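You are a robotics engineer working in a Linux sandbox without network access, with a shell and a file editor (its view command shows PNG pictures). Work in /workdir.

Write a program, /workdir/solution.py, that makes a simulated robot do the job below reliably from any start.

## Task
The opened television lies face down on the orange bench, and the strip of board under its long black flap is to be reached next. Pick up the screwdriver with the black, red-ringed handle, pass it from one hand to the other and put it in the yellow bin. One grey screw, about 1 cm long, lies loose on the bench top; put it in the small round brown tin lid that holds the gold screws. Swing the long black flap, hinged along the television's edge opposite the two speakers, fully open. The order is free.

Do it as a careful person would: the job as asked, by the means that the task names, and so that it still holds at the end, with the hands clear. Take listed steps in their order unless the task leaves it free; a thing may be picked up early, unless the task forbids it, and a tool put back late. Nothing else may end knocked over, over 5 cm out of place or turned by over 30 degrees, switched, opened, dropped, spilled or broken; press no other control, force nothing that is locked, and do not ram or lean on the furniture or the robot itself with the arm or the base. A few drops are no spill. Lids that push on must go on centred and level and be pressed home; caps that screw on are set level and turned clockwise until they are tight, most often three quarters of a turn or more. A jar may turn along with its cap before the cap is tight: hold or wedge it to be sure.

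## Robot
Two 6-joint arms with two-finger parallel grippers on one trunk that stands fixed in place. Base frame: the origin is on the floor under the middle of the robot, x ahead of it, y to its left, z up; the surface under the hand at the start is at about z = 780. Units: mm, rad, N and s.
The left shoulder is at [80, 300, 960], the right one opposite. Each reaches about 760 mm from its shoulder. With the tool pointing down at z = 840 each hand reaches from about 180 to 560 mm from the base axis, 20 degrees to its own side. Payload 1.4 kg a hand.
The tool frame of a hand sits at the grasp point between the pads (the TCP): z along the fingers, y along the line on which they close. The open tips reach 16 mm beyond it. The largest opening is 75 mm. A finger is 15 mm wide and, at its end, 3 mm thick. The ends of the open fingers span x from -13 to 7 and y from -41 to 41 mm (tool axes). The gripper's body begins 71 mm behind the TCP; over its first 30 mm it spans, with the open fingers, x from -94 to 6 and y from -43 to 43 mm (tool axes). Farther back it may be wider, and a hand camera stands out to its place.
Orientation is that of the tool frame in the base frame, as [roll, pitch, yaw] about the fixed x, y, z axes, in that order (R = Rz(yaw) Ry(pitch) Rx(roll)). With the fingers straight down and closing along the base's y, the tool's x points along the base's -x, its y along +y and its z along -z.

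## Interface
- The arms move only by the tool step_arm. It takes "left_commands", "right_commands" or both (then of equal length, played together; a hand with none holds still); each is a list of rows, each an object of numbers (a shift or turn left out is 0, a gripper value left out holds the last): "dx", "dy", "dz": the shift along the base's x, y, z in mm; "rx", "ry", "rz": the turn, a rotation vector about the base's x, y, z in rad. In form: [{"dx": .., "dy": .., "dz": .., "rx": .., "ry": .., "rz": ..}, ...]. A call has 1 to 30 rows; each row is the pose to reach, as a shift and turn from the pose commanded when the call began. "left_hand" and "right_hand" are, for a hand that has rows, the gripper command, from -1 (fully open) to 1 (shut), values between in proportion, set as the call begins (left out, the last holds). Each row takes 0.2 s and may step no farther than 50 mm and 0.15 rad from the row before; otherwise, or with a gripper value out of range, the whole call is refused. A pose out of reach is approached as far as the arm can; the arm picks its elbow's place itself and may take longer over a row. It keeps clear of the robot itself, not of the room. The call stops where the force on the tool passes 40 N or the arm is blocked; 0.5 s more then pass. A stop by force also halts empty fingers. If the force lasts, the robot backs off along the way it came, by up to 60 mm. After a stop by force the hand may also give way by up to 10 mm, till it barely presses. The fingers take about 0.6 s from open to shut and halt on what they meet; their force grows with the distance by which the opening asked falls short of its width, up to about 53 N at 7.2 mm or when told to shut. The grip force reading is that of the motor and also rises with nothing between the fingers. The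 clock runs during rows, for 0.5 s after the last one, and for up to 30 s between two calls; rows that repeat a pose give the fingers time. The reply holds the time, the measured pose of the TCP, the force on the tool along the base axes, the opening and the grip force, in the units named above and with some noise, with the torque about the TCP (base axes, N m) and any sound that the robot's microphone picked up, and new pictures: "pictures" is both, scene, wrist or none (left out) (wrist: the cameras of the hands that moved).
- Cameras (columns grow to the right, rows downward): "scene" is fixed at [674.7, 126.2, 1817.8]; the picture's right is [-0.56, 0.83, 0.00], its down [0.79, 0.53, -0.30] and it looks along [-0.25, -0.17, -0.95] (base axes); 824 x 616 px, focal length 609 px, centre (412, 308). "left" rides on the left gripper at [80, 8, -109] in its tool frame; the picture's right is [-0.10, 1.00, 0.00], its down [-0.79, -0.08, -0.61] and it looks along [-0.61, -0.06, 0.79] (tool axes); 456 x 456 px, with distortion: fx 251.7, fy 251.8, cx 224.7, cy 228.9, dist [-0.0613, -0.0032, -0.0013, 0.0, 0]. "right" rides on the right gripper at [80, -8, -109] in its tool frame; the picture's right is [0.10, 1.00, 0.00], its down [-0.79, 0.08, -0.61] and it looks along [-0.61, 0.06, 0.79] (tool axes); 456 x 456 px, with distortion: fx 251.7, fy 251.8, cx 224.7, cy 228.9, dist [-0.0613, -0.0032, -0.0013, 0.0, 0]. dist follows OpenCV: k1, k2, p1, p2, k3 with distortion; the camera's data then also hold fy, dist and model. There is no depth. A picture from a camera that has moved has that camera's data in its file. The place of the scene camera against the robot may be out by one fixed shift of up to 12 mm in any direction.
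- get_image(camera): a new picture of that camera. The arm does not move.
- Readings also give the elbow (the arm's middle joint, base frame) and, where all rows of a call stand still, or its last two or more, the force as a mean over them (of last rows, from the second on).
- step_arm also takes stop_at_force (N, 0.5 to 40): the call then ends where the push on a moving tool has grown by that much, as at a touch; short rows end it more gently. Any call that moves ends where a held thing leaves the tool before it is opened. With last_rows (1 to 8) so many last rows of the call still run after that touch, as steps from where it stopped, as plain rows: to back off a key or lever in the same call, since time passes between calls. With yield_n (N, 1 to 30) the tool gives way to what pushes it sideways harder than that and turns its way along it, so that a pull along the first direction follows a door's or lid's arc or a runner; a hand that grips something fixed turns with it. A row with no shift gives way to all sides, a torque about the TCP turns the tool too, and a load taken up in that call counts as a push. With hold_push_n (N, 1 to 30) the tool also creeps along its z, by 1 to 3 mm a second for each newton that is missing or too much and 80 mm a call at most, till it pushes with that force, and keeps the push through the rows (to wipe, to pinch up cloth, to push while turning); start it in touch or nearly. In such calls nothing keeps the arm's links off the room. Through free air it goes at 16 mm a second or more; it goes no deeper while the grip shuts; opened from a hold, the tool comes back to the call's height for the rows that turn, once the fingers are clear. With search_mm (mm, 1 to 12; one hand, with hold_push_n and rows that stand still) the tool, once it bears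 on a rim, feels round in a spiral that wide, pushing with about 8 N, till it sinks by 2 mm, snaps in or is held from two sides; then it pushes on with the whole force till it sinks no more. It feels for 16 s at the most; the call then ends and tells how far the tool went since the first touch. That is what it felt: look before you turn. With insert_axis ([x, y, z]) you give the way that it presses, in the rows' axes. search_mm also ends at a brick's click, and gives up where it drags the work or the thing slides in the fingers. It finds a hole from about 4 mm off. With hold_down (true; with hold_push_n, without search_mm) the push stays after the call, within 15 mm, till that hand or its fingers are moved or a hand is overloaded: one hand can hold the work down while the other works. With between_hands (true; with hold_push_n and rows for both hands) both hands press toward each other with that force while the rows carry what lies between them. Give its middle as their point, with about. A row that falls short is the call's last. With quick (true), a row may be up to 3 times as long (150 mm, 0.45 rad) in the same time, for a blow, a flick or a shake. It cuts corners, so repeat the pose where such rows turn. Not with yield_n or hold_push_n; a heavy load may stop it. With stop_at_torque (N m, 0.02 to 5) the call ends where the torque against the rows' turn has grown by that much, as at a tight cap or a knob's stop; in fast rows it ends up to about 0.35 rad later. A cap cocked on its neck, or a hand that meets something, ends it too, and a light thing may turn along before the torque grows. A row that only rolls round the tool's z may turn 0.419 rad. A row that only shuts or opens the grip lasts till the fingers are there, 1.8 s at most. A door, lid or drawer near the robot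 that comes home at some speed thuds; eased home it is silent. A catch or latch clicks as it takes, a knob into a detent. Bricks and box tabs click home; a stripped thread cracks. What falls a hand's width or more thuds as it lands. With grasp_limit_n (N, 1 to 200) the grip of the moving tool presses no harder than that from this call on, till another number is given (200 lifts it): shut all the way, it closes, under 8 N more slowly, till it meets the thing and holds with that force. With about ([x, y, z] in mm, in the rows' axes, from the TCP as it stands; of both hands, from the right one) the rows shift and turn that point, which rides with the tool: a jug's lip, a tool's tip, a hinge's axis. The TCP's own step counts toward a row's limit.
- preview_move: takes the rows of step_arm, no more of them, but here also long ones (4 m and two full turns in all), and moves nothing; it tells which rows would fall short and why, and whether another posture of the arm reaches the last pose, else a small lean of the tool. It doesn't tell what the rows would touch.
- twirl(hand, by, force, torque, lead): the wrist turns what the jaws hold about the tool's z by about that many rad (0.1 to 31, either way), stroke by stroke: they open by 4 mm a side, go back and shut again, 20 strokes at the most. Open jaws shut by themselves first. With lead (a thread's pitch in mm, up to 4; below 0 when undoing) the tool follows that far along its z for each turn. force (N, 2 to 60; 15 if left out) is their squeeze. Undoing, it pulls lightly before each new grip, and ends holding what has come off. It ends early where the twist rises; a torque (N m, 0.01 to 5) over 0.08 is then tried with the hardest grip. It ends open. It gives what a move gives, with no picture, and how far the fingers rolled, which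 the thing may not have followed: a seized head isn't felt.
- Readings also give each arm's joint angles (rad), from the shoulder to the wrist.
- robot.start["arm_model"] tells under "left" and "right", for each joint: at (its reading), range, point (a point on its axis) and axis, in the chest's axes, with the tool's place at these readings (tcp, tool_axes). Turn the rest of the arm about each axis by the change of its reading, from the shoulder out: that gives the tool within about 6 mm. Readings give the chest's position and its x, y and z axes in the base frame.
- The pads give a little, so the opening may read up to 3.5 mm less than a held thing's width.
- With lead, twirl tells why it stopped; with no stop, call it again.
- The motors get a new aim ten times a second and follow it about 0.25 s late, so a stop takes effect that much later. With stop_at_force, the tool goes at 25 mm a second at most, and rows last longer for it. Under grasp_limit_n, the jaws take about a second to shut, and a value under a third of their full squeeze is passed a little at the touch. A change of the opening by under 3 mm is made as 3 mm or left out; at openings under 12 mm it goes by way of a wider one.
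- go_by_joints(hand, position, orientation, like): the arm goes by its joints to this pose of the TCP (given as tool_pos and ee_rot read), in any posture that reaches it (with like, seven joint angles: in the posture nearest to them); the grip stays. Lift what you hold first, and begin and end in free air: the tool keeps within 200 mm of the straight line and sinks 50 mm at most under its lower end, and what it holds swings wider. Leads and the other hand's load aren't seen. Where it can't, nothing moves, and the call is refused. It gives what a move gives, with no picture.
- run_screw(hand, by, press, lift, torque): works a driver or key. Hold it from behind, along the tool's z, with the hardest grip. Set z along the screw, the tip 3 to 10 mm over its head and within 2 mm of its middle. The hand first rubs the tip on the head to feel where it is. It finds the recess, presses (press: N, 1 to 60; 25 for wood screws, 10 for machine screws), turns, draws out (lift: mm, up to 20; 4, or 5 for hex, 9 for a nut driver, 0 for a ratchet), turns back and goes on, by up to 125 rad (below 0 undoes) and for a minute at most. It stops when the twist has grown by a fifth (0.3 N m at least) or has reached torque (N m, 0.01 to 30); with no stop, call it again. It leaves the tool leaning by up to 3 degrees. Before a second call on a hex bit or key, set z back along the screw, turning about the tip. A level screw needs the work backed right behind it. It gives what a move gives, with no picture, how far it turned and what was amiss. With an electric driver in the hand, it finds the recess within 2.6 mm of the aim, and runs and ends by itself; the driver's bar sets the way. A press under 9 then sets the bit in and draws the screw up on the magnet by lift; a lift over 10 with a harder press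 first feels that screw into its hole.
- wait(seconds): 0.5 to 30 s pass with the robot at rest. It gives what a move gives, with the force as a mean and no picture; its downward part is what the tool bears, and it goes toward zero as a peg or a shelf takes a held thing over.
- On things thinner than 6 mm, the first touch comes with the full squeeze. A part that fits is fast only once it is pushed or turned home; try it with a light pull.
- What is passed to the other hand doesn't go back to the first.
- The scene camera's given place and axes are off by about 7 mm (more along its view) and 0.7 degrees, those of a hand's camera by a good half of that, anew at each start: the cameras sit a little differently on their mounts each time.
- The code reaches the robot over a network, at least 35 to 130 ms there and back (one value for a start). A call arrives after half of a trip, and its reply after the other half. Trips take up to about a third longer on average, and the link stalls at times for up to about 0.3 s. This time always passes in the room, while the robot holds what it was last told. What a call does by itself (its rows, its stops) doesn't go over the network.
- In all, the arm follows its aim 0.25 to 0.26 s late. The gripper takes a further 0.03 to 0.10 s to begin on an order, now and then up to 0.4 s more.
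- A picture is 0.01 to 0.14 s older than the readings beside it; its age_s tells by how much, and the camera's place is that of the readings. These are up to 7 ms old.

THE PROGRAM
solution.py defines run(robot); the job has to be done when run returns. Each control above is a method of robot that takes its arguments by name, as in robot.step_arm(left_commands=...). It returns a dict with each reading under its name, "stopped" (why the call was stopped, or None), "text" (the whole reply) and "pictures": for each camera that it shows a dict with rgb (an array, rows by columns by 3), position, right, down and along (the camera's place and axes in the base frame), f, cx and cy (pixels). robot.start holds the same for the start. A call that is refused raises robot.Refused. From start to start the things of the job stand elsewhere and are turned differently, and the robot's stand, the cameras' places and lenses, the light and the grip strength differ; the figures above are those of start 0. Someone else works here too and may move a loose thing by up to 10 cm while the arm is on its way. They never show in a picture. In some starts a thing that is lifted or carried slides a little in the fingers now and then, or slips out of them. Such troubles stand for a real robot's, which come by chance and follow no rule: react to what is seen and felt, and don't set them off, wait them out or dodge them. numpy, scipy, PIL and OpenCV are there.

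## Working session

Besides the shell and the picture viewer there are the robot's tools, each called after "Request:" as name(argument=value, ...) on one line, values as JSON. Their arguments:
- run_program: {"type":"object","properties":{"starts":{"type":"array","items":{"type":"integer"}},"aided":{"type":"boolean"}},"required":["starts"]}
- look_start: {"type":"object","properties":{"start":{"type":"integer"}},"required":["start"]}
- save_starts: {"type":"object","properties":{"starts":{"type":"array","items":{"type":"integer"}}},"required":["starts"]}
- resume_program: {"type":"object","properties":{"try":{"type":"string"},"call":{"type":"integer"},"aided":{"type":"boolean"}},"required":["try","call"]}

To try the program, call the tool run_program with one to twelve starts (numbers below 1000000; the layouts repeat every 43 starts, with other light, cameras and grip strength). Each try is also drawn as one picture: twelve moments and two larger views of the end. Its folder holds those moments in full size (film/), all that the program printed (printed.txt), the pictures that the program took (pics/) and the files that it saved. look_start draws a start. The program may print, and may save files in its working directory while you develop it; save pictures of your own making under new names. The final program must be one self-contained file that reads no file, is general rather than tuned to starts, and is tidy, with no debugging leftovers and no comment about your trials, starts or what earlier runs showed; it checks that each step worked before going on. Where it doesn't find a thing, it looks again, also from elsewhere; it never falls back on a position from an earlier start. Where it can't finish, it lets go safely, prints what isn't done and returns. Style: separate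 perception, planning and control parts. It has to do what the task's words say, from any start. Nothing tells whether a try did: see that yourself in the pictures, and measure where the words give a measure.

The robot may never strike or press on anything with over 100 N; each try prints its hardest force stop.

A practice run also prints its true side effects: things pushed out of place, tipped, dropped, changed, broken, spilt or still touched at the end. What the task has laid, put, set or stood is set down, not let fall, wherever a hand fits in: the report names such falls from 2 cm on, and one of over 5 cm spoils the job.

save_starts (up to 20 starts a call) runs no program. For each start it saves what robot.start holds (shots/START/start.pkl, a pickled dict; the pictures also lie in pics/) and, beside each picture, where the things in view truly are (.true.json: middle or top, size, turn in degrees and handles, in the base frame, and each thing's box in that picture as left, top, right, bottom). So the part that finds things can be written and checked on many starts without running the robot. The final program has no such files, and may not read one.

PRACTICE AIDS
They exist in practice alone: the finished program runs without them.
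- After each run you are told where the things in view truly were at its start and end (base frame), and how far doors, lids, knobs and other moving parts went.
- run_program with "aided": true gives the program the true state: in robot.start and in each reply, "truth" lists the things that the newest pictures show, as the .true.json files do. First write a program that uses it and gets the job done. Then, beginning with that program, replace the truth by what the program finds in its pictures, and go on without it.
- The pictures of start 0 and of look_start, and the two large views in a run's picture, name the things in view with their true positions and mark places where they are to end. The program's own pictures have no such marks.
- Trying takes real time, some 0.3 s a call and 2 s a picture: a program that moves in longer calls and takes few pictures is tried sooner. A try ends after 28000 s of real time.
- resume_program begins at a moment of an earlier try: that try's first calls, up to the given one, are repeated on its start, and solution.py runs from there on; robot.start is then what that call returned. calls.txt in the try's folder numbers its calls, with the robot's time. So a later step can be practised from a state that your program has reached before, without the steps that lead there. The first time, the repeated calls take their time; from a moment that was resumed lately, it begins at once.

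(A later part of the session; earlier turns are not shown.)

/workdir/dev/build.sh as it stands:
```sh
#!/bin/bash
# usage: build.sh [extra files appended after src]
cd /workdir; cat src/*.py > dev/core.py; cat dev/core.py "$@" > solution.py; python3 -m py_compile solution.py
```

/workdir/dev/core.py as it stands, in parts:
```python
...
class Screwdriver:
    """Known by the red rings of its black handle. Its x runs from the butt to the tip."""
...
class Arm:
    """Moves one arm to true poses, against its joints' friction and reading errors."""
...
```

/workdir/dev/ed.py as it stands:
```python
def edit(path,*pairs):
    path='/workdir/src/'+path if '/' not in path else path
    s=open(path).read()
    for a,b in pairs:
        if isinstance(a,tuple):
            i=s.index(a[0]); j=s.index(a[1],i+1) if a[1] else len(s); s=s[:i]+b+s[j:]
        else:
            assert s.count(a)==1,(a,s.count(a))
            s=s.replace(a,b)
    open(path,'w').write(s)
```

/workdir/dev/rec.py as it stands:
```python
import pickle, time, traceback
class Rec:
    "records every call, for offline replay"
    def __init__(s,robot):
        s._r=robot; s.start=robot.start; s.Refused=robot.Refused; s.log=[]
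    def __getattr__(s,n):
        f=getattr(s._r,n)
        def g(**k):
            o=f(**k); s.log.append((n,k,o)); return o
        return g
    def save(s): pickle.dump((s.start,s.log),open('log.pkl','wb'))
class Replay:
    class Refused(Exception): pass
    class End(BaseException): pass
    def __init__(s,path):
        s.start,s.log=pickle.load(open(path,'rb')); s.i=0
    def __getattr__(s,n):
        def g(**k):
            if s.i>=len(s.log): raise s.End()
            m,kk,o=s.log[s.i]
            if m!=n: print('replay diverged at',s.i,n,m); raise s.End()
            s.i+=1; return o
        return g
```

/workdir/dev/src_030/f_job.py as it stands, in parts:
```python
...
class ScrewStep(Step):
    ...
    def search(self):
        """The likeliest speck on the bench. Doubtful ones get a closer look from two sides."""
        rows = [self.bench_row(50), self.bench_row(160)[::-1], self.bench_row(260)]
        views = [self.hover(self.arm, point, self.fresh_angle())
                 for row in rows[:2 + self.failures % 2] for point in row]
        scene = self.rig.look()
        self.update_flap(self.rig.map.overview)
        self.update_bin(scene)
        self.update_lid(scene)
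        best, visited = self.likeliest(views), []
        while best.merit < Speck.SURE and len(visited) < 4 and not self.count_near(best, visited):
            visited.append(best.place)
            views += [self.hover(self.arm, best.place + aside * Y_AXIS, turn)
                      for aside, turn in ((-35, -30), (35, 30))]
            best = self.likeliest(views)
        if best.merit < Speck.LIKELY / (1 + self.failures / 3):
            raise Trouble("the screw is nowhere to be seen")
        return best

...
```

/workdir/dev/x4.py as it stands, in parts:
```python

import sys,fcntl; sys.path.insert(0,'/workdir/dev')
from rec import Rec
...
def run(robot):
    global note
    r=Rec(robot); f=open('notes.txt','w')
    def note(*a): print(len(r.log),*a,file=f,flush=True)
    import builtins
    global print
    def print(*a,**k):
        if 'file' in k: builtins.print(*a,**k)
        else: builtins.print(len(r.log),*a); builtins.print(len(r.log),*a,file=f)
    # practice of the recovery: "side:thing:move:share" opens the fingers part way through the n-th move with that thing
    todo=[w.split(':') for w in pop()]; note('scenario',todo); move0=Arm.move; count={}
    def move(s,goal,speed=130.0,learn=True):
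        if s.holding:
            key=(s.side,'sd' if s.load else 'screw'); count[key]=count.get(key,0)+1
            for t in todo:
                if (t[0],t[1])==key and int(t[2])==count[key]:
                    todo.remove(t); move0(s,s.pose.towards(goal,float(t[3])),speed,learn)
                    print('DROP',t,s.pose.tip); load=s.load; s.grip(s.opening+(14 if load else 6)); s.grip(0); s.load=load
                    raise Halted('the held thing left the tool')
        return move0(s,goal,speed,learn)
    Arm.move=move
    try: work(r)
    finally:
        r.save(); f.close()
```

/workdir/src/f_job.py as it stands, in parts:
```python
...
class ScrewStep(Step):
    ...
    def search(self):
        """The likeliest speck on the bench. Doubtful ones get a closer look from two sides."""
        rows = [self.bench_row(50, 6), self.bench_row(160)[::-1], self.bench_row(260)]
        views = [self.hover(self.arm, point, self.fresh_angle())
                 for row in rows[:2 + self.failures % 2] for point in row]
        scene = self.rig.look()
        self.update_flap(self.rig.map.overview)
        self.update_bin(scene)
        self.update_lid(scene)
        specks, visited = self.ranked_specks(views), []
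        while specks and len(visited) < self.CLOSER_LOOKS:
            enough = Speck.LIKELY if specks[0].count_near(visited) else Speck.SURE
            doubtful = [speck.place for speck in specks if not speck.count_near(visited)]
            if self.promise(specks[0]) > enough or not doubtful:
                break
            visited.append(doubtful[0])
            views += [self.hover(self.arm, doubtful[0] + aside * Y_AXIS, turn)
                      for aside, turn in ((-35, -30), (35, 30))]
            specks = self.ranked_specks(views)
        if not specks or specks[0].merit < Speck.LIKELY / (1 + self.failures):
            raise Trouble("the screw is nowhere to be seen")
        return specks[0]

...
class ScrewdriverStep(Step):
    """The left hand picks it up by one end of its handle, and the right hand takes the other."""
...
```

View /workdir/v/m.png

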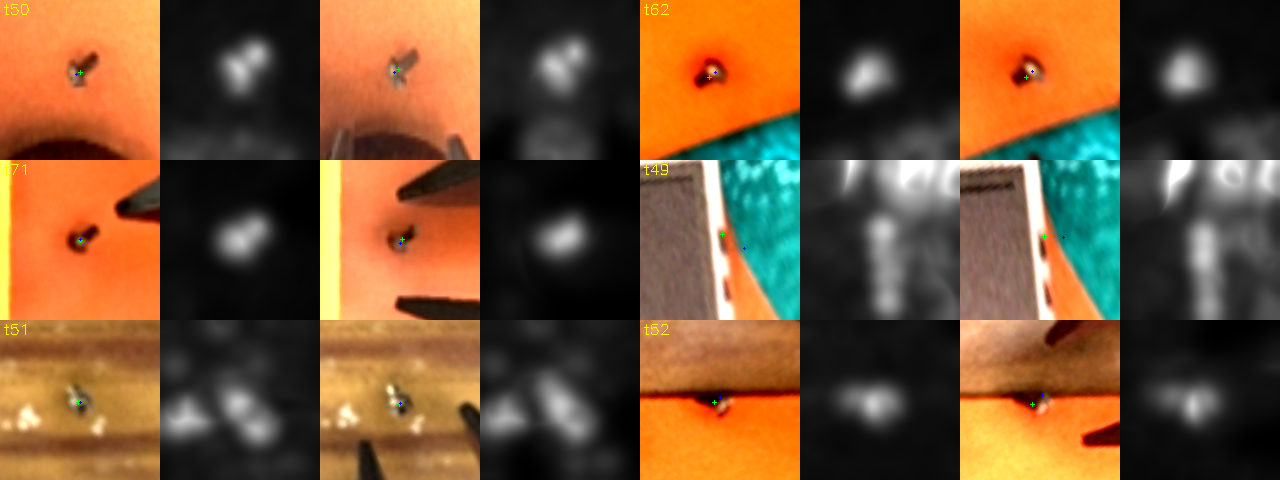

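```bash
cd /workdir; python3 - <<'E'
import sys; sys.path.insert(0,'/workdir/dev')
from ed import edit
edit('f_job.py',('Speck.LIKELY / (1 + self.failures):','Speck.LIKELY / (1 + self.failures / 3):'))
edit('/workdir/dev/x4.py',('''    Arm.move=move
''','''    Arm.move=move
    blind=[int(t[1]) for t in todo if t[0]=='blind']; track0=Screwdriver.track.__func__
    def track(cls,view,guess,slack):
        if slack is ScrewdriverStep.OFFERED and blind and blind[0]>0: blind[0]-=1; return None
        return track0(cls,view,guess,slack)
    Screwdriver.track=classmethod(track)
'''))
E
grep -h scenario runs/02[23]*/notes.txt | cut -c1-150; dev/build.sh dev/x4.py; cat > dev/queue.txt <<'E'
right:screw:1:0.9 blind:2:0:0
right:screw:1:0.7
right:screw:1:1.0 blind:1:0:0
right:screw:2:0.3 blind:2:0:0
right:screw:1:0.5
right:screw:2:0.2
E
```

```text
0 scenario [['right', 'screw', '3', '1.0'], ['right', 'sd', '2', '0.5']]
0 scenario [['right', 'sd', '2', '0.75']]
0 scenario [['right', 'screw', '2', '0.6'], ['right', 'sd', '1', '0.9']]
0 scenario [['right', 'sd', '2', '0.25']]
0 scenario [['right', 'screw', '1', '1.0'], ['left', 'sd', '1', '1.0']]
0 scenario [['right', 'screw', '3', '0.5'], ['left', 'sd', '3', '0.9']]
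0 scenario [['right', 'screw', '2', '0.5'], ['right', 'sd', '2', '0.35']]
0 scenario [['right', 'screw', '1', '1.0'], ['left', 'sd', '2', '1.0']]
0 scenario [['right', 'screw', '1', '1.0'], ['left', 'sd', '3', '0.9'], ['right', 'sd', '2', '1.0']]
0 scenario [['right', 'screw', '2', '0.3'], ['right', 'sd', '2', '0.25']]
0 scenario [['right', 'screw', '2', '0.5'], ['right', 'sd', '1', '0.3']]
0 scenario [['right', 'screw', '1', '1.0'], ['right', 'sd', '2', '0.6']]
```

Request:
run_program(starts=[74,75,77,79,81,82])

```text
start 74: the program ran to its end; ended at 457 s after 245 calls; force stops 0; side effects: none; picture: runs/033_start74/film.png
truly, at the start (base frame, mm): black cross-head screwdriver middle [487.0, 86.0, 807.0], turned -150.0 degrees; salvage bin middle [501.0, -374.0, 817.0], turned -63.0 degrees; tin lid middle [602.0, -236.0, 784.0], turned -89.0 degrees; source board cover middle [688.0, 311.0, 808.0], turned to -0.0 degrees (shut 0.0, open 130.0); tape on the bracket middle [400.0, 292.0, 801.0], its own corners [[388.0, 331.0, 801.0], [395.0, 251.0, 801.0], [413.0, 253.0, 801.0], [405.0, 333.0, 801.0]], 100% lying open; right speaker lead middle [427.0, 282.0, 803.0]; board screw middle [437.0, 288.0, 804.0], turned -85.0 degrees; key and sensor board middle [369.0, 286.0, 795.0], turned -85.0 degrees; speaker lead plug middle [446.0, 335.0, 808.0], turned 170.0 degrees; left speaker lead middle [414.0, 362.0, 806.0]; key lead middle [438.0, 346.0, 802.0]; key lead plug middle [484.0, 339.0, 808.0], turned 169.0 degrees; left speaker middle [377.0, 404.0, 813.0], turned -85.0 degrees; board screw middle [445.0, 203.0, 804.0], turned -85.0 degrees; main board middle [511.0, 253.0, 812.0], turned 170.0 degrees; backlight lead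 plug middle [505.0, 341.0, 808.0], turned 170.0 degrees
truly, at the end (base frame, mm): black cross-head screwdriver middle [499.0, -375.0, 790.0], turned -154.0 degrees; salvage bin middle [501.0, -372.0, 817.0], turned -63.0 degrees; tin lid middle [602.0, -236.0, 784.0], turned -89.0 degrees; source board cover middle [722.0, 315.0, 813.0], turned to 130.0 degrees (shut 0.0, open 130.0); left speaker middle [381.0, 406.0, 813.0], turned -85.0 degrees; left speaker lead middle [417.0, 363.0, 806.0]; backlight lead middle [463.0, 468.0, 801.0]; tape on the backlight lead middle [474.0, 501.0, 799.0], its own corners [[442.0, 483.0, 799.0], [510.0, 504.0, 799.0], [505.0, 520.0, 799.0], [437.0, 499.0, 799.0]], 100% lying open; key lead middle [441.0, 348.0, 802.0]; key and sensor board middle [372.0, 288.0, 795.0], turned -85.0 degrees; tape on the bracket middle [403.0, 294.0, 801.0], its own corners [[391.0, 333.0, 801.0], [398.0, 253.0, 801.0], [416.0, 255.0, 801.0], [409.0, 334.0, 801.0]], 100% lying open; right speaker lead middle [430.0, 284.0, 803.0]; tape over the leads middle [499.0, 372.0, 800.0], its own corners [[463.0, 355.0, 799.0], [538.0, 371.0, 799.0], [535.0, 387.0, 799.0], [460.0, 372.0, 799.0]], 100% lying open; television bezel middle [536.0, 303.0, 789.0], turned -85.0 degrees; main board middle [514.0, 255.0, 812.0], turned 170.0 degrees; opened television middle [543.0, 304.0, 801.0], turned -85.0 degrees
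truly, parts that move: source board cover turns from 0 (shut) to 130 (open) degrees: -0 at the start, -0 to 130 on the way, 130 at the end
61 DROP ['right', 'screw', '1', '0.7'] [ 568.1 -113.5  792.8]
63 Halted: the held thing left the tool
245 Done.

start 75: the program ran to its end; ended at 424 s after 248 calls; force stops 1, the hardest at 40 N; side effects: none; picture: runs/033_start75/film.png
truly, at the start (base frame, mm): black cross-head screwdriver middle [437.0, 36.0, 807.0], turned -150.0 degrees; salvage bin middle [421.0, -372.0, 817.0], turned 164.0 degrees; spare screw middle [498.0, -109.0, 784.0], turned 170.0 degrees; tin lid middle [487.0, -179.0, 784.0], turned -179.0 degrees; source board cover middle [638.0, 261.0, 808.0], turned to -0.0 degrees (shut 0.0, open 130.0); speaker lead plug middle [396.0, 285.0, 808.0], turned 170.0 degrees; key lead middle [388.0, 296.0, 802.0]; key lead plug middle [434.0, 289.0, 808.0], turned 169.0 degrees; left speaker lead middle [364.0, 312.0, 806.0]; backlight lead plug middle [455.0, 291.0, 808.0], turned 170.0 degrees; tape over the leads middle [445.0, 320.0, 800.0], its own corners [[410.0, 304.0, 799.0], [484.0, 320.0, 799.0], [481.0, 336.0, 799.0], [406.0, 320.0, 799.0]], 100% lying open; board screw middle [387.0, 238.0, 804.0], turned -85.0 degrees; right speaker lead middle [377.0, 232.0, 803.0]; tape on the bracket middle [350.0, 242.0, 801.0], its own corners [[338.0, 281.0, 801.0], [345.0, 201.0, 801.0], [363.0, 203.0, 801.0], [355.0, 283.0, 801.0]], 100% lying open; left speaker middle [327.0, 354.0, 813.0], turned -85.0 degrees; television bezel middle [483.0, 252.0, 789.0], turned -85.0 degrees
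truly, at the end (base frame, mm): black cross-head screwdriver middle [454.0, -429.0, 790.0], turned 70.0 degrees; salvage bin middle [455.0, -429.0, 817.0], turned 165.0 degrees; tin lid middle [487.0, -180.0, 784.0], turned -179.0 degrees; source board cover middle [669.0, 264.0, 813.0], turned to 130.0 degrees (shut 0.0, open 130.0); left speaker middle [328.0, 354.0, 813.0], turned -85.0 degrees; backlight lead middle [410.0, 417.0, 801.0]; tape on the backlight lead middle [420.0, 450.0, 799.0], its own corners [[389.0, 431.0, 799.0], [457.0, 453.0, 799.0], [452.0, 469.0, 799.0], [384.0, 448.0, 799.0]], 100% lying open; left speaker lead middle [364.0, 312.0, 806.0]; key lead middle [388.0, 297.0, 802.0]; speaker lead plug middle [397.0, 285.0, 808.0], turned 169.0 degrees; tape over the leads middle [446.0, 320.0, 800.0], its own corners [[411.0, 304.0, 799.0], [485.0, 320.0, 799.0], [482.0, 337.0, 799.0], [407.0, 320.0, 799.0]], 100% lying open; key lead plug middle [435.0, 289.0, 808.0], turned 169.0 degrees; tape on the bracket middle [351.0, 242.0, 801.0], its own corners [[338.0, 281.0, 801.0], [346.0, 201.0, 801.0], [364.0, 203.0, 801.0], [356.0, 283.0, 801.0]], 100% lying open; key and sensor board middle [319.0, 236.0, 795.0], turned -85.0 degrees; backlight lead plug middle [456.0, 291.0, 808.0], turned 169.0 degrees; right speaker lead middle [377.0, 232.0, 803.0]
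truly, parts that move: source board cover turns from 0 (shut) to 130 (open) degrees: -0 at the start, -0 to 130 on the way, 130 at the end
63 DROP ['right', 'screw', '1', '0.5'] [ 488.5 -112.6  788.9]
65 Halted: the held thing left the tool
157 Halted: stopped in row 1 (left hand): the force on the tool passed its limit at 40 N (the readings are from after the stop); the commanded pose is now the measured one
248 Done.

start 77: the program ran to its end; ended at 451 s after 259 calls; force stops 0; side effects: none; picture: runs/033_start77/film.png
truly, at the start (base frame, mm): black cross-head screwdriver middle [387.0, 36.0, 807.0], turned -150.0 degrees; salvage bin middle [429.0, -368.0, 817.0], turned 64.0 degrees; spare screw middle [462.0, -152.0, 784.0], turned -81.0 degrees; tin lid middle [457.0, -228.0, 784.0], turned -104.0 degrees; source board cover middle [588.0, 261.0, 808.0], turned to -0.0 degrees (shut 0.0, open 130.0); backlight lead plug middle [405.0, 291.0, 808.0], turned 170.0 degrees; key lead plug middle [384.0, 289.0, 808.0], turned 169.0 degrees; tape over the leads middle [395.0, 320.0, 800.0], its own corners [[360.0, 304.0, 799.0], [434.0, 320.0, 799.0], [431.0, 336.0, 799.0], [356.0, 320.0, 799.0]], 100% lying open; speaker lead plug middle [346.0, 285.0, 808.0], turned 170.0 degrees; key lead middle [338.0, 296.0, 802.0]; board screw middle [456.0, 255.0, 805.0], turned -85.0 degrees; opened television middle [440.0, 253.0, 801.0], turned -85.0 degrees; television bezel middle [433.0, 252.0, 789.0], turned -85.0 degrees; left speaker lead middle [314.0, 312.0, 806.0]; board screw middle [337.0, 238.0, 804.0], turned -85.0 degrees; right speaker lead middle [327.0, 232.0, 803.0]
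truly, at the end (base frame, mm): black cross-head screwdriver middle [429.0, -365.0, 790.0], turned 153.0 degrees; salvage bin middle [429.0, -370.0, 817.0], turned 64.0 degrees; spare screw middle [461.0, -230.0, 786.0], turned -17.0 degrees; tin lid middle [457.0, -228.0, 784.0], turned -104.0 degrees; source board cover middle [626.0, 265.0, 813.0], turned to 130.0 degrees (shut 0.0, open 130.0); left speaker middle [286.0, 358.0, 813.0], turned -85.0 degrees; backlight lead middle [368.0, 420.0, 801.0]; tape on the backlight lead middle [379.0, 453.0, 799.0], its own corners [[347.0, 435.0, 799.0], [416.0, 456.0, 799.0], [411.0, 472.0, 799.0], [342.0, 451.0, 799.0]], 100% lying open; left speaker lead middle [321.0, 316.0, 806.0]; key lead middle [345.0, 300.0, 802.0]; tape over the leads middle [403.0, 323.0, 800.0], its own corners [[367.0, 307.0, 799.0], [442.0, 322.0, 799.0], [439.0, 339.0, 799.0], [364.0, 324.0, 799.0]], 100% lying open; key lead plug middle [392.0, 292.0, 808.0], turned 168.0 degrees; tape on the bracket middle [307.0, 246.0, 801.0], its own corners [[295.0, 285.0, 801.0], [301.0, 206.0, 801.0], [319.0, 207.0, 801.0], [313.0, 287.0, 801.0]], 100% lying open; key and sensor board middle [276.0, 240.0, 795.0], turned -85.0 degrees; right speaker lead middle [334.0, 236.0, 803.0]; television bezel middle [440.0, 255.0, 789.0], turned -85.0 degrees
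truly, parts that move: source board cover turns from 0 (shut) to 130 (open) degrees: -0 at the start, -0 to 130 on the way, 130 at the end
62 DROP ['right', 'screw', '1', '1.0'] [ 459.3 -147.1  800.7]
64 Halted: the held thing left the tool
166 Trouble: the right hand does not see the screwdriver in the left
259 Done.

start 79: the program ran to its end; ended at 437 s after 253 calls; force stops 0; side effects: none; picture: runs/033_start79/film.png
truly, at the start (base frame, mm): black cross-head screwdriver middle [437.0, -14.0, 807.0], turned -150.0 degrees; salvage bin middle [431.0, -409.0, 817.0], turned -104.0 degrees; spare screw middle [428.0, -259.0, 784.0], turned 103.0 degrees; tin lid middle [494.0, -277.0, 784.0], turned 102.0 degrees; source board cover middle [638.0, 211.0, 808.0], turned to -0.0 degrees (shut 0.0, open 130.0); left speaker lead middle [364.0, 262.0, 806.0]; key lead middle [388.0, 246.0, 802.0]; speaker lead plug middle [396.0, 235.0, 808.0], turned 170.0 degrees; tape over the leads middle [445.0, 270.0, 800.0], its own corners [[410.0, 254.0, 799.0], [484.0, 270.0, 799.0], [481.0, 286.0, 799.0], [406.0, 270.0, 799.0]], 100% lying open; left speaker middle [327.0, 304.0, 813.0], turned -85.0 degrees; key lead plug middle [434.0, 239.0, 808.0], turned 169.0 degrees; backlight lead middle [409.0, 367.0, 801.0]; backlight lead plug middle [455.0, 241.0, 808.0], turned 170.0 degrees; tape on the backlight lead middle [420.0, 400.0, 799.0], its own corners [[388.0, 381.0, 799.0], [456.0, 403.0, 799.0], [451.0, 419.0, 799.0], [383.0, 397.0, 799.0]], 100% lying open; spare screw middle [488.0, -268.0, 786.0], turned -123.0 degrees; board screw middle [387.0, 188.0, 804.0], turned -85.0 degrees
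truly, at the end (base frame, mm): black cross-head screwdriver middle [431.0, -410.0, 790.0], turned 165.0 degrees; salvage bin middle [431.0, -412.0, 817.0], turned -104.0 degrees; tin lid middle [494.0, -277.0, 784.0], turned 102.0 degrees; source board cover middle [672.0, 215.0, 813.0], turned to 130.0 degrees (shut 0.0, open 130.0); left speaker middle [331.0, 306.0, 813.0], turned -85.0 degrees; tape on the backlight lead middle [424.0, 402.0, 799.0], its own corners [[393.0, 383.0, 799.0], [461.0, 404.0, 799.0], [456.0, 421.0, 799.0], [388.0, 399.0, 799.0]], 100% lying open; backlight lead middle [414.0, 369.0, 801.0]; left speaker lead middle [367.0, 264.0, 806.0]; key lead middle [391.0, 248.0, 802.0]; speaker lead plug middle [400.0, 237.0, 808.0], turned 169.0 degrees; tape over the leads middle [449.0, 272.0, 800.0], its own corners [[414.0, 256.0, 799.0], [488.0, 271.0, 799.0], [485.0, 288.0, 799.0], [410.0, 272.0, 799.0]], 100% lying open; key lead plug middle [438.0, 240.0, 808.0], turned 168.0 degrees; tape on the bracket middle [354.0, 194.0, 801.0], its own corners [[341.0, 233.0, 801.0], [349.0, 153.0, 801.0], [366.0, 155.0, 801.0], [359.0, 235.0, 801.0]], 100% lying open; key and sensor board middle [322.0, 188.0, 795.0], turned -85.0 degrees; backlight lead plug middle [459.0, 242.0, 808.0], turned 168.0 degrees; right speaker lead middle [380.0, 184.0, 803.0]
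truly, parts that move: source board cover turns from 0 (shut) to 130 (open) degrees: -0 at the start, -0 to 130 on the way, 130 at the end
64 DROP ['right', 'screw', '2', '0.2'] [ 436.1 -248.6  800.8]
66 Halted: the held thing left the tool
253 Done.

start 81: the program ran to its end; ended at 535 s after 302 calls; force stops 0; side effects: none; picture: runs/033_start81/film.png
truly, at the start (base frame, mm): black cross-head screwdriver middle [437.0, -14.0, 807.0], turned -150.0 degrees; salvage bin middle [514.0, -416.0, 817.0], turned 93.0 degrees; spare screw middle [398.0, -119.0, 784.0], turned -19.0 degrees; tin lid middle [530.0, -289.0, 784.0], turned -115.0 degrees; source board cover middle [638.0, 211.0, 808.0], turned to -0.0 degrees (shut 0.0, open 130.0); left speaker lead middle [364.0, 262.0, 806.0]; key lead middle [388.0, 246.0, 802.0]; speaker lead plug middle [396.0, 235.0, 808.0], turned 170.0 degrees; left speaker middle [327.0, 304.0, 813.0], turned -85.0 degrees; tape over the leads middle [445.0, 270.0, 800.0], its own corners [[410.0, 254.0, 799.0], [484.0, 270.0, 799.0], [481.0, 286.0, 799.0], [406.0, 270.0, 799.0]], 100% lying open; key lead plug middle [434.0, 239.0, 808.0], turned 169.0 degrees; backlight lead middle [409.0, 367.0, 801.0]; backlight lead plug middle [455.0, 241.0, 808.0], turned 170.0 degrees; tape on the backlight lead middle [420.0, 400.0, 799.0], its own corners [[388.0, 381.0, 799.0], [456.0, 403.0, 799.0], [451.0, 419.0, 799.0], [383.0, 397.0, 799.0]], 100% lying open; board screw middle [387.0, 188.0, 804.0], turned -85.0 degrees; tape on the bracket middle [350.0, 192.0, 801.0], its own corners [[338.0, 231.0, 801.0], [345.0, 151.0, 801.0], [363.0, 153.0, 801.0], [355.0, 233.0, 801.0]], 100% lying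 open
truly, at the end (base frame, mm): black cross-head screwdriver middle [515.0, -419.0, 790.0], turned -180.0 degrees; salvage bin middle [514.0, -416.0, 817.0], turned 93.0 degrees; tin lid middle [530.0, -291.0, 784.0], turned -115.0 degrees; source board cover middle [674.0, 215.0, 813.0], turned to 130.0 degrees (shut 0.0, open 130.0); left speaker middle [333.0, 307.0, 813.0], turned -85.0 degrees; tape on the backlight lead middle [426.0, 403.0, 799.0], its own corners [[394.0, 384.0, 799.0], [463.0, 405.0, 799.0], [458.0, 421.0, 799.0], [389.0, 400.0, 799.0]], 100% lying open; backlight lead middle [416.0, 369.0, 801.0]; left speaker lead middle [369.0, 265.0, 806.0]; key lead middle [393.0, 249.0, 802.0]; tape over the leads middle [451.0, 273.0, 800.0], its own corners [[415.0, 256.0, 799.0], [490.0, 272.0, 799.0], [487.0, 288.0, 799.0], [412.0, 273.0, 799.0]], 100% lying open; key lead plug middle [439.0, 241.0, 808.0], turned 168.0 degrees; tape on the bracket middle [355.0, 195.0, 801.0], its own corners [[343.0, 234.0, 801.0], [350.0, 154.0, 801.0], [368.0, 156.0, 801.0], [361.0, 236.0, 801.0]], 100% lying open; key and sensor board middle [324.0, 189.0, 795.0], turned -85.0 degrees; shielded inverter board middle [416.0, 651.0, 727.0], turned 178.0 degrees; yellow wire middle [424.0, 641.0, 712.0]; right speaker lead middle [382.0, 185.0, 803.0]
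truly, parts that move: source board cover turns from 0 (shut) to 130 (open) degrees: -0 at the start, -0 to 130 on the way, 130 at the end
62 DROP ['right', 'screw', '1', '0.9'] [ 394.2 -128.6  799.8]
64 Halted: the held thing left the tool
167 Trouble: the right hand does not see the screwdriver in the left
190 Trouble: the right hand does not see the screwdriver in the left
302 Done.

start 82: the program ran to its end; ended at 548 s after 294 calls; force stops 0; side effects: none; picture: runs/033_start82/film.png
truly, at the start (base frame, mm): black cross-head screwdriver middle [437.0, 136.0, 807.0], turned -150.0 degrees; salvage bin middle [435.0, -347.0, 817.0], turned 57.0 degrees; spare screw middle [455.0, -97.0, 784.0], turned -53.0 degrees; tin lid middle [563.0, -113.0, 784.0], turned 105.0 degrees; source board cover middle [638.0, 361.0, 808.0], turned to -0.0 degrees (shut 0.0, open 130.0); board screw middle [387.0, 338.0, 804.0], turned -85.0 degrees; main board middle [461.0, 303.0, 812.0], turned 170.0 degrees; board screw middle [395.0, 253.0, 804.0], turned -85.0 degrees; right speaker lead middle [377.0, 332.0, 803.0]; tape on the bracket middle [350.0, 342.0, 801.0], its own corners [[338.0, 381.0, 801.0], [345.0, 301.0, 801.0], [363.0, 303.0, 801.0], [355.0, 383.0, 801.0]], 100% lying open; speaker lead plug middle [396.0, 385.0, 808.0], turned 170.0 degrees; key lead plug middle [434.0, 389.0, 808.0], turned 169.0 degrees; right speaker middle [351.0, 207.0, 813.0], turned -85.0 degrees; key and sensor board middle [319.0, 336.0, 795.0], turned -85.0 degrees; key lead middle [388.0, 396.0, 802.0]; backlight lead plug middle [455.0, 391.0, 808.0], turned 170.0 degrees
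truly, at the end (base frame, mm): black cross-head screwdriver middle [431.0, -349.0, 790.0], turned 147.0 degrees; salvage bin middle [435.0, -347.0, 817.0], turned 57.0 degrees; tin lid middle [563.0, -113.0, 784.0], turned 105.0 degrees; source board cover middle [670.0, 365.0, 813.0], turned to 130.0 degrees (shut 0.0, open 130.0); left speaker middle [329.0, 455.0, 813.0], turned -85.0 degrees; left speaker lead middle [365.0, 413.0, 806.0]; key lead middle [389.0, 397.0, 802.0]; speaker lead plug middle [398.0, 386.0, 808.0], turned 169.0 degrees; backlight lead middle [411.0, 517.0, 801.0]; tape on the bracket middle [351.0, 343.0, 801.0], its own corners [[339.0, 382.0, 801.0], [346.0, 302.0, 801.0], [364.0, 304.0, 801.0], [357.0, 384.0, 801.0]], 100% lying open; key and sensor board middle [320.0, 337.0, 795.0], turned -85.0 degrees; tape on the backlight lead middle [421.0, 551.0, 799.0], its own corners [[390.0, 532.0, 799.0], [458.0, 553.0, 799.0], [453.0, 570.0, 799.0], [385.0, 548.0, 799.0]], 100% lying open; right speaker lead middle [378.0, 333.0, 803.0]; key lead plug middle [436.0, 389.0, 808.0], turned 168.0 degrees; tape over the leads middle [447.0, 421.0, 800.0], its own corners [[411.0, 404.0, 799.0], [486.0, 420.0, 799.0], [482.0, 437.0, 799.0], [408.0, 421.0, 799.0]], 100% lying open; backlight lead plug middle [457.0, 391.0, 808.0], turned 169.0 degrees
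truly, parts that move: source board cover turns from 0 (shut) to 130 (open) degrees: -0 at the start, -0 to 130 on the way, 130 at the end
64 DROP ['right', 'screw', '2', '0.3'] [ 451.5 -102.7  800.8]
66 Halted: the held thing left the tool
168 Trouble: the right hand does not see the screwdriver in the left
191 Trouble: the right hand does not see the screwdriver in the left
294 Done.
```

```bash
cd /workdir && cat dev/final.py && python3 dev/final.py && wc solution.py && awk 'length>100' solution.py | head; python3 -m pyflakes solution.py 2>&1 | head
```

```text
"writes solution.py from src/ without the notes"
import re,glob,sys
t=''.join(open(f).read() for f in sorted(glob.glob('/workdir/src/*.py')))
t=t.replace('def note(*words):\n    print(*words)\n\n\n','')
L=[l for l in t.split('\n') if not re.match(r'\s*(note\(|cls\.last = )',l)]
t='\n'.join(L)
assert 'note(' not in t and '.last' not in t
open(sys.argv[1] if len(sys.argv)>1 else '/workdir/solution.py','w').write(t)
  2314  11702 103827 solution.py
python3.13: No module named pyflakes
```

```bash
cd /workdir && OMP_NUM_THREADS=1 python3 dev/check.py 033 2>&1 | tail -20; cat dev/check.py
```

```text
"check.py NNN: for each try, the lid before and after the release, and the bin at the end"
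import sys,glob,cv2,numpy as np,os
T=[]
for d in sorted(glob.glob(f'/workdir/runs/{sys.argv[1]}_start*'),key=lambda d:int(d.split('start')[-1])):
    if len(sys.argv)>2 and d.split('start')[-1] not in sys.argv[2:]: continue
    P=sorted((int(os.path.basename(f)[:3]),os.path.basename(f)[4:-4],f) for f in glob.glob(d+'/pics/*.png'))
    L=min(n for n,c,f in P if c=='left' and n>40)
    R=[f for n,c,f in P if c=='right' and n<L]; E=[f for n,c,f in P if c=='right'][-1]
    a=cv2.resize(cv2.imread(R[-3])[120:300,140:320],(270,270),interpolation=cv2.INTER_CUBIC)
    b=cv2.resize(cv2.imread(R[-1])[110:245,160:295],(270,270),interpolation=cv2.INTER_CUBIC)
    c=cv2.resize(cv2.imread(E),(270,270),interpolation=cv2.INTER_AREA)
    t=np.hstack([a,b,c]); cv2.putText(t,d.split('/')[-1],(3,16),0,.55,(255,255,255),2); T.append(t)
while len(T)%2: T.append(T[0]*0)
cv2.imwrite('/workdir/v/m.png',np.vstack([np.hstack(T[i:i+2]) for i in range(0,len(T),2)]))
```

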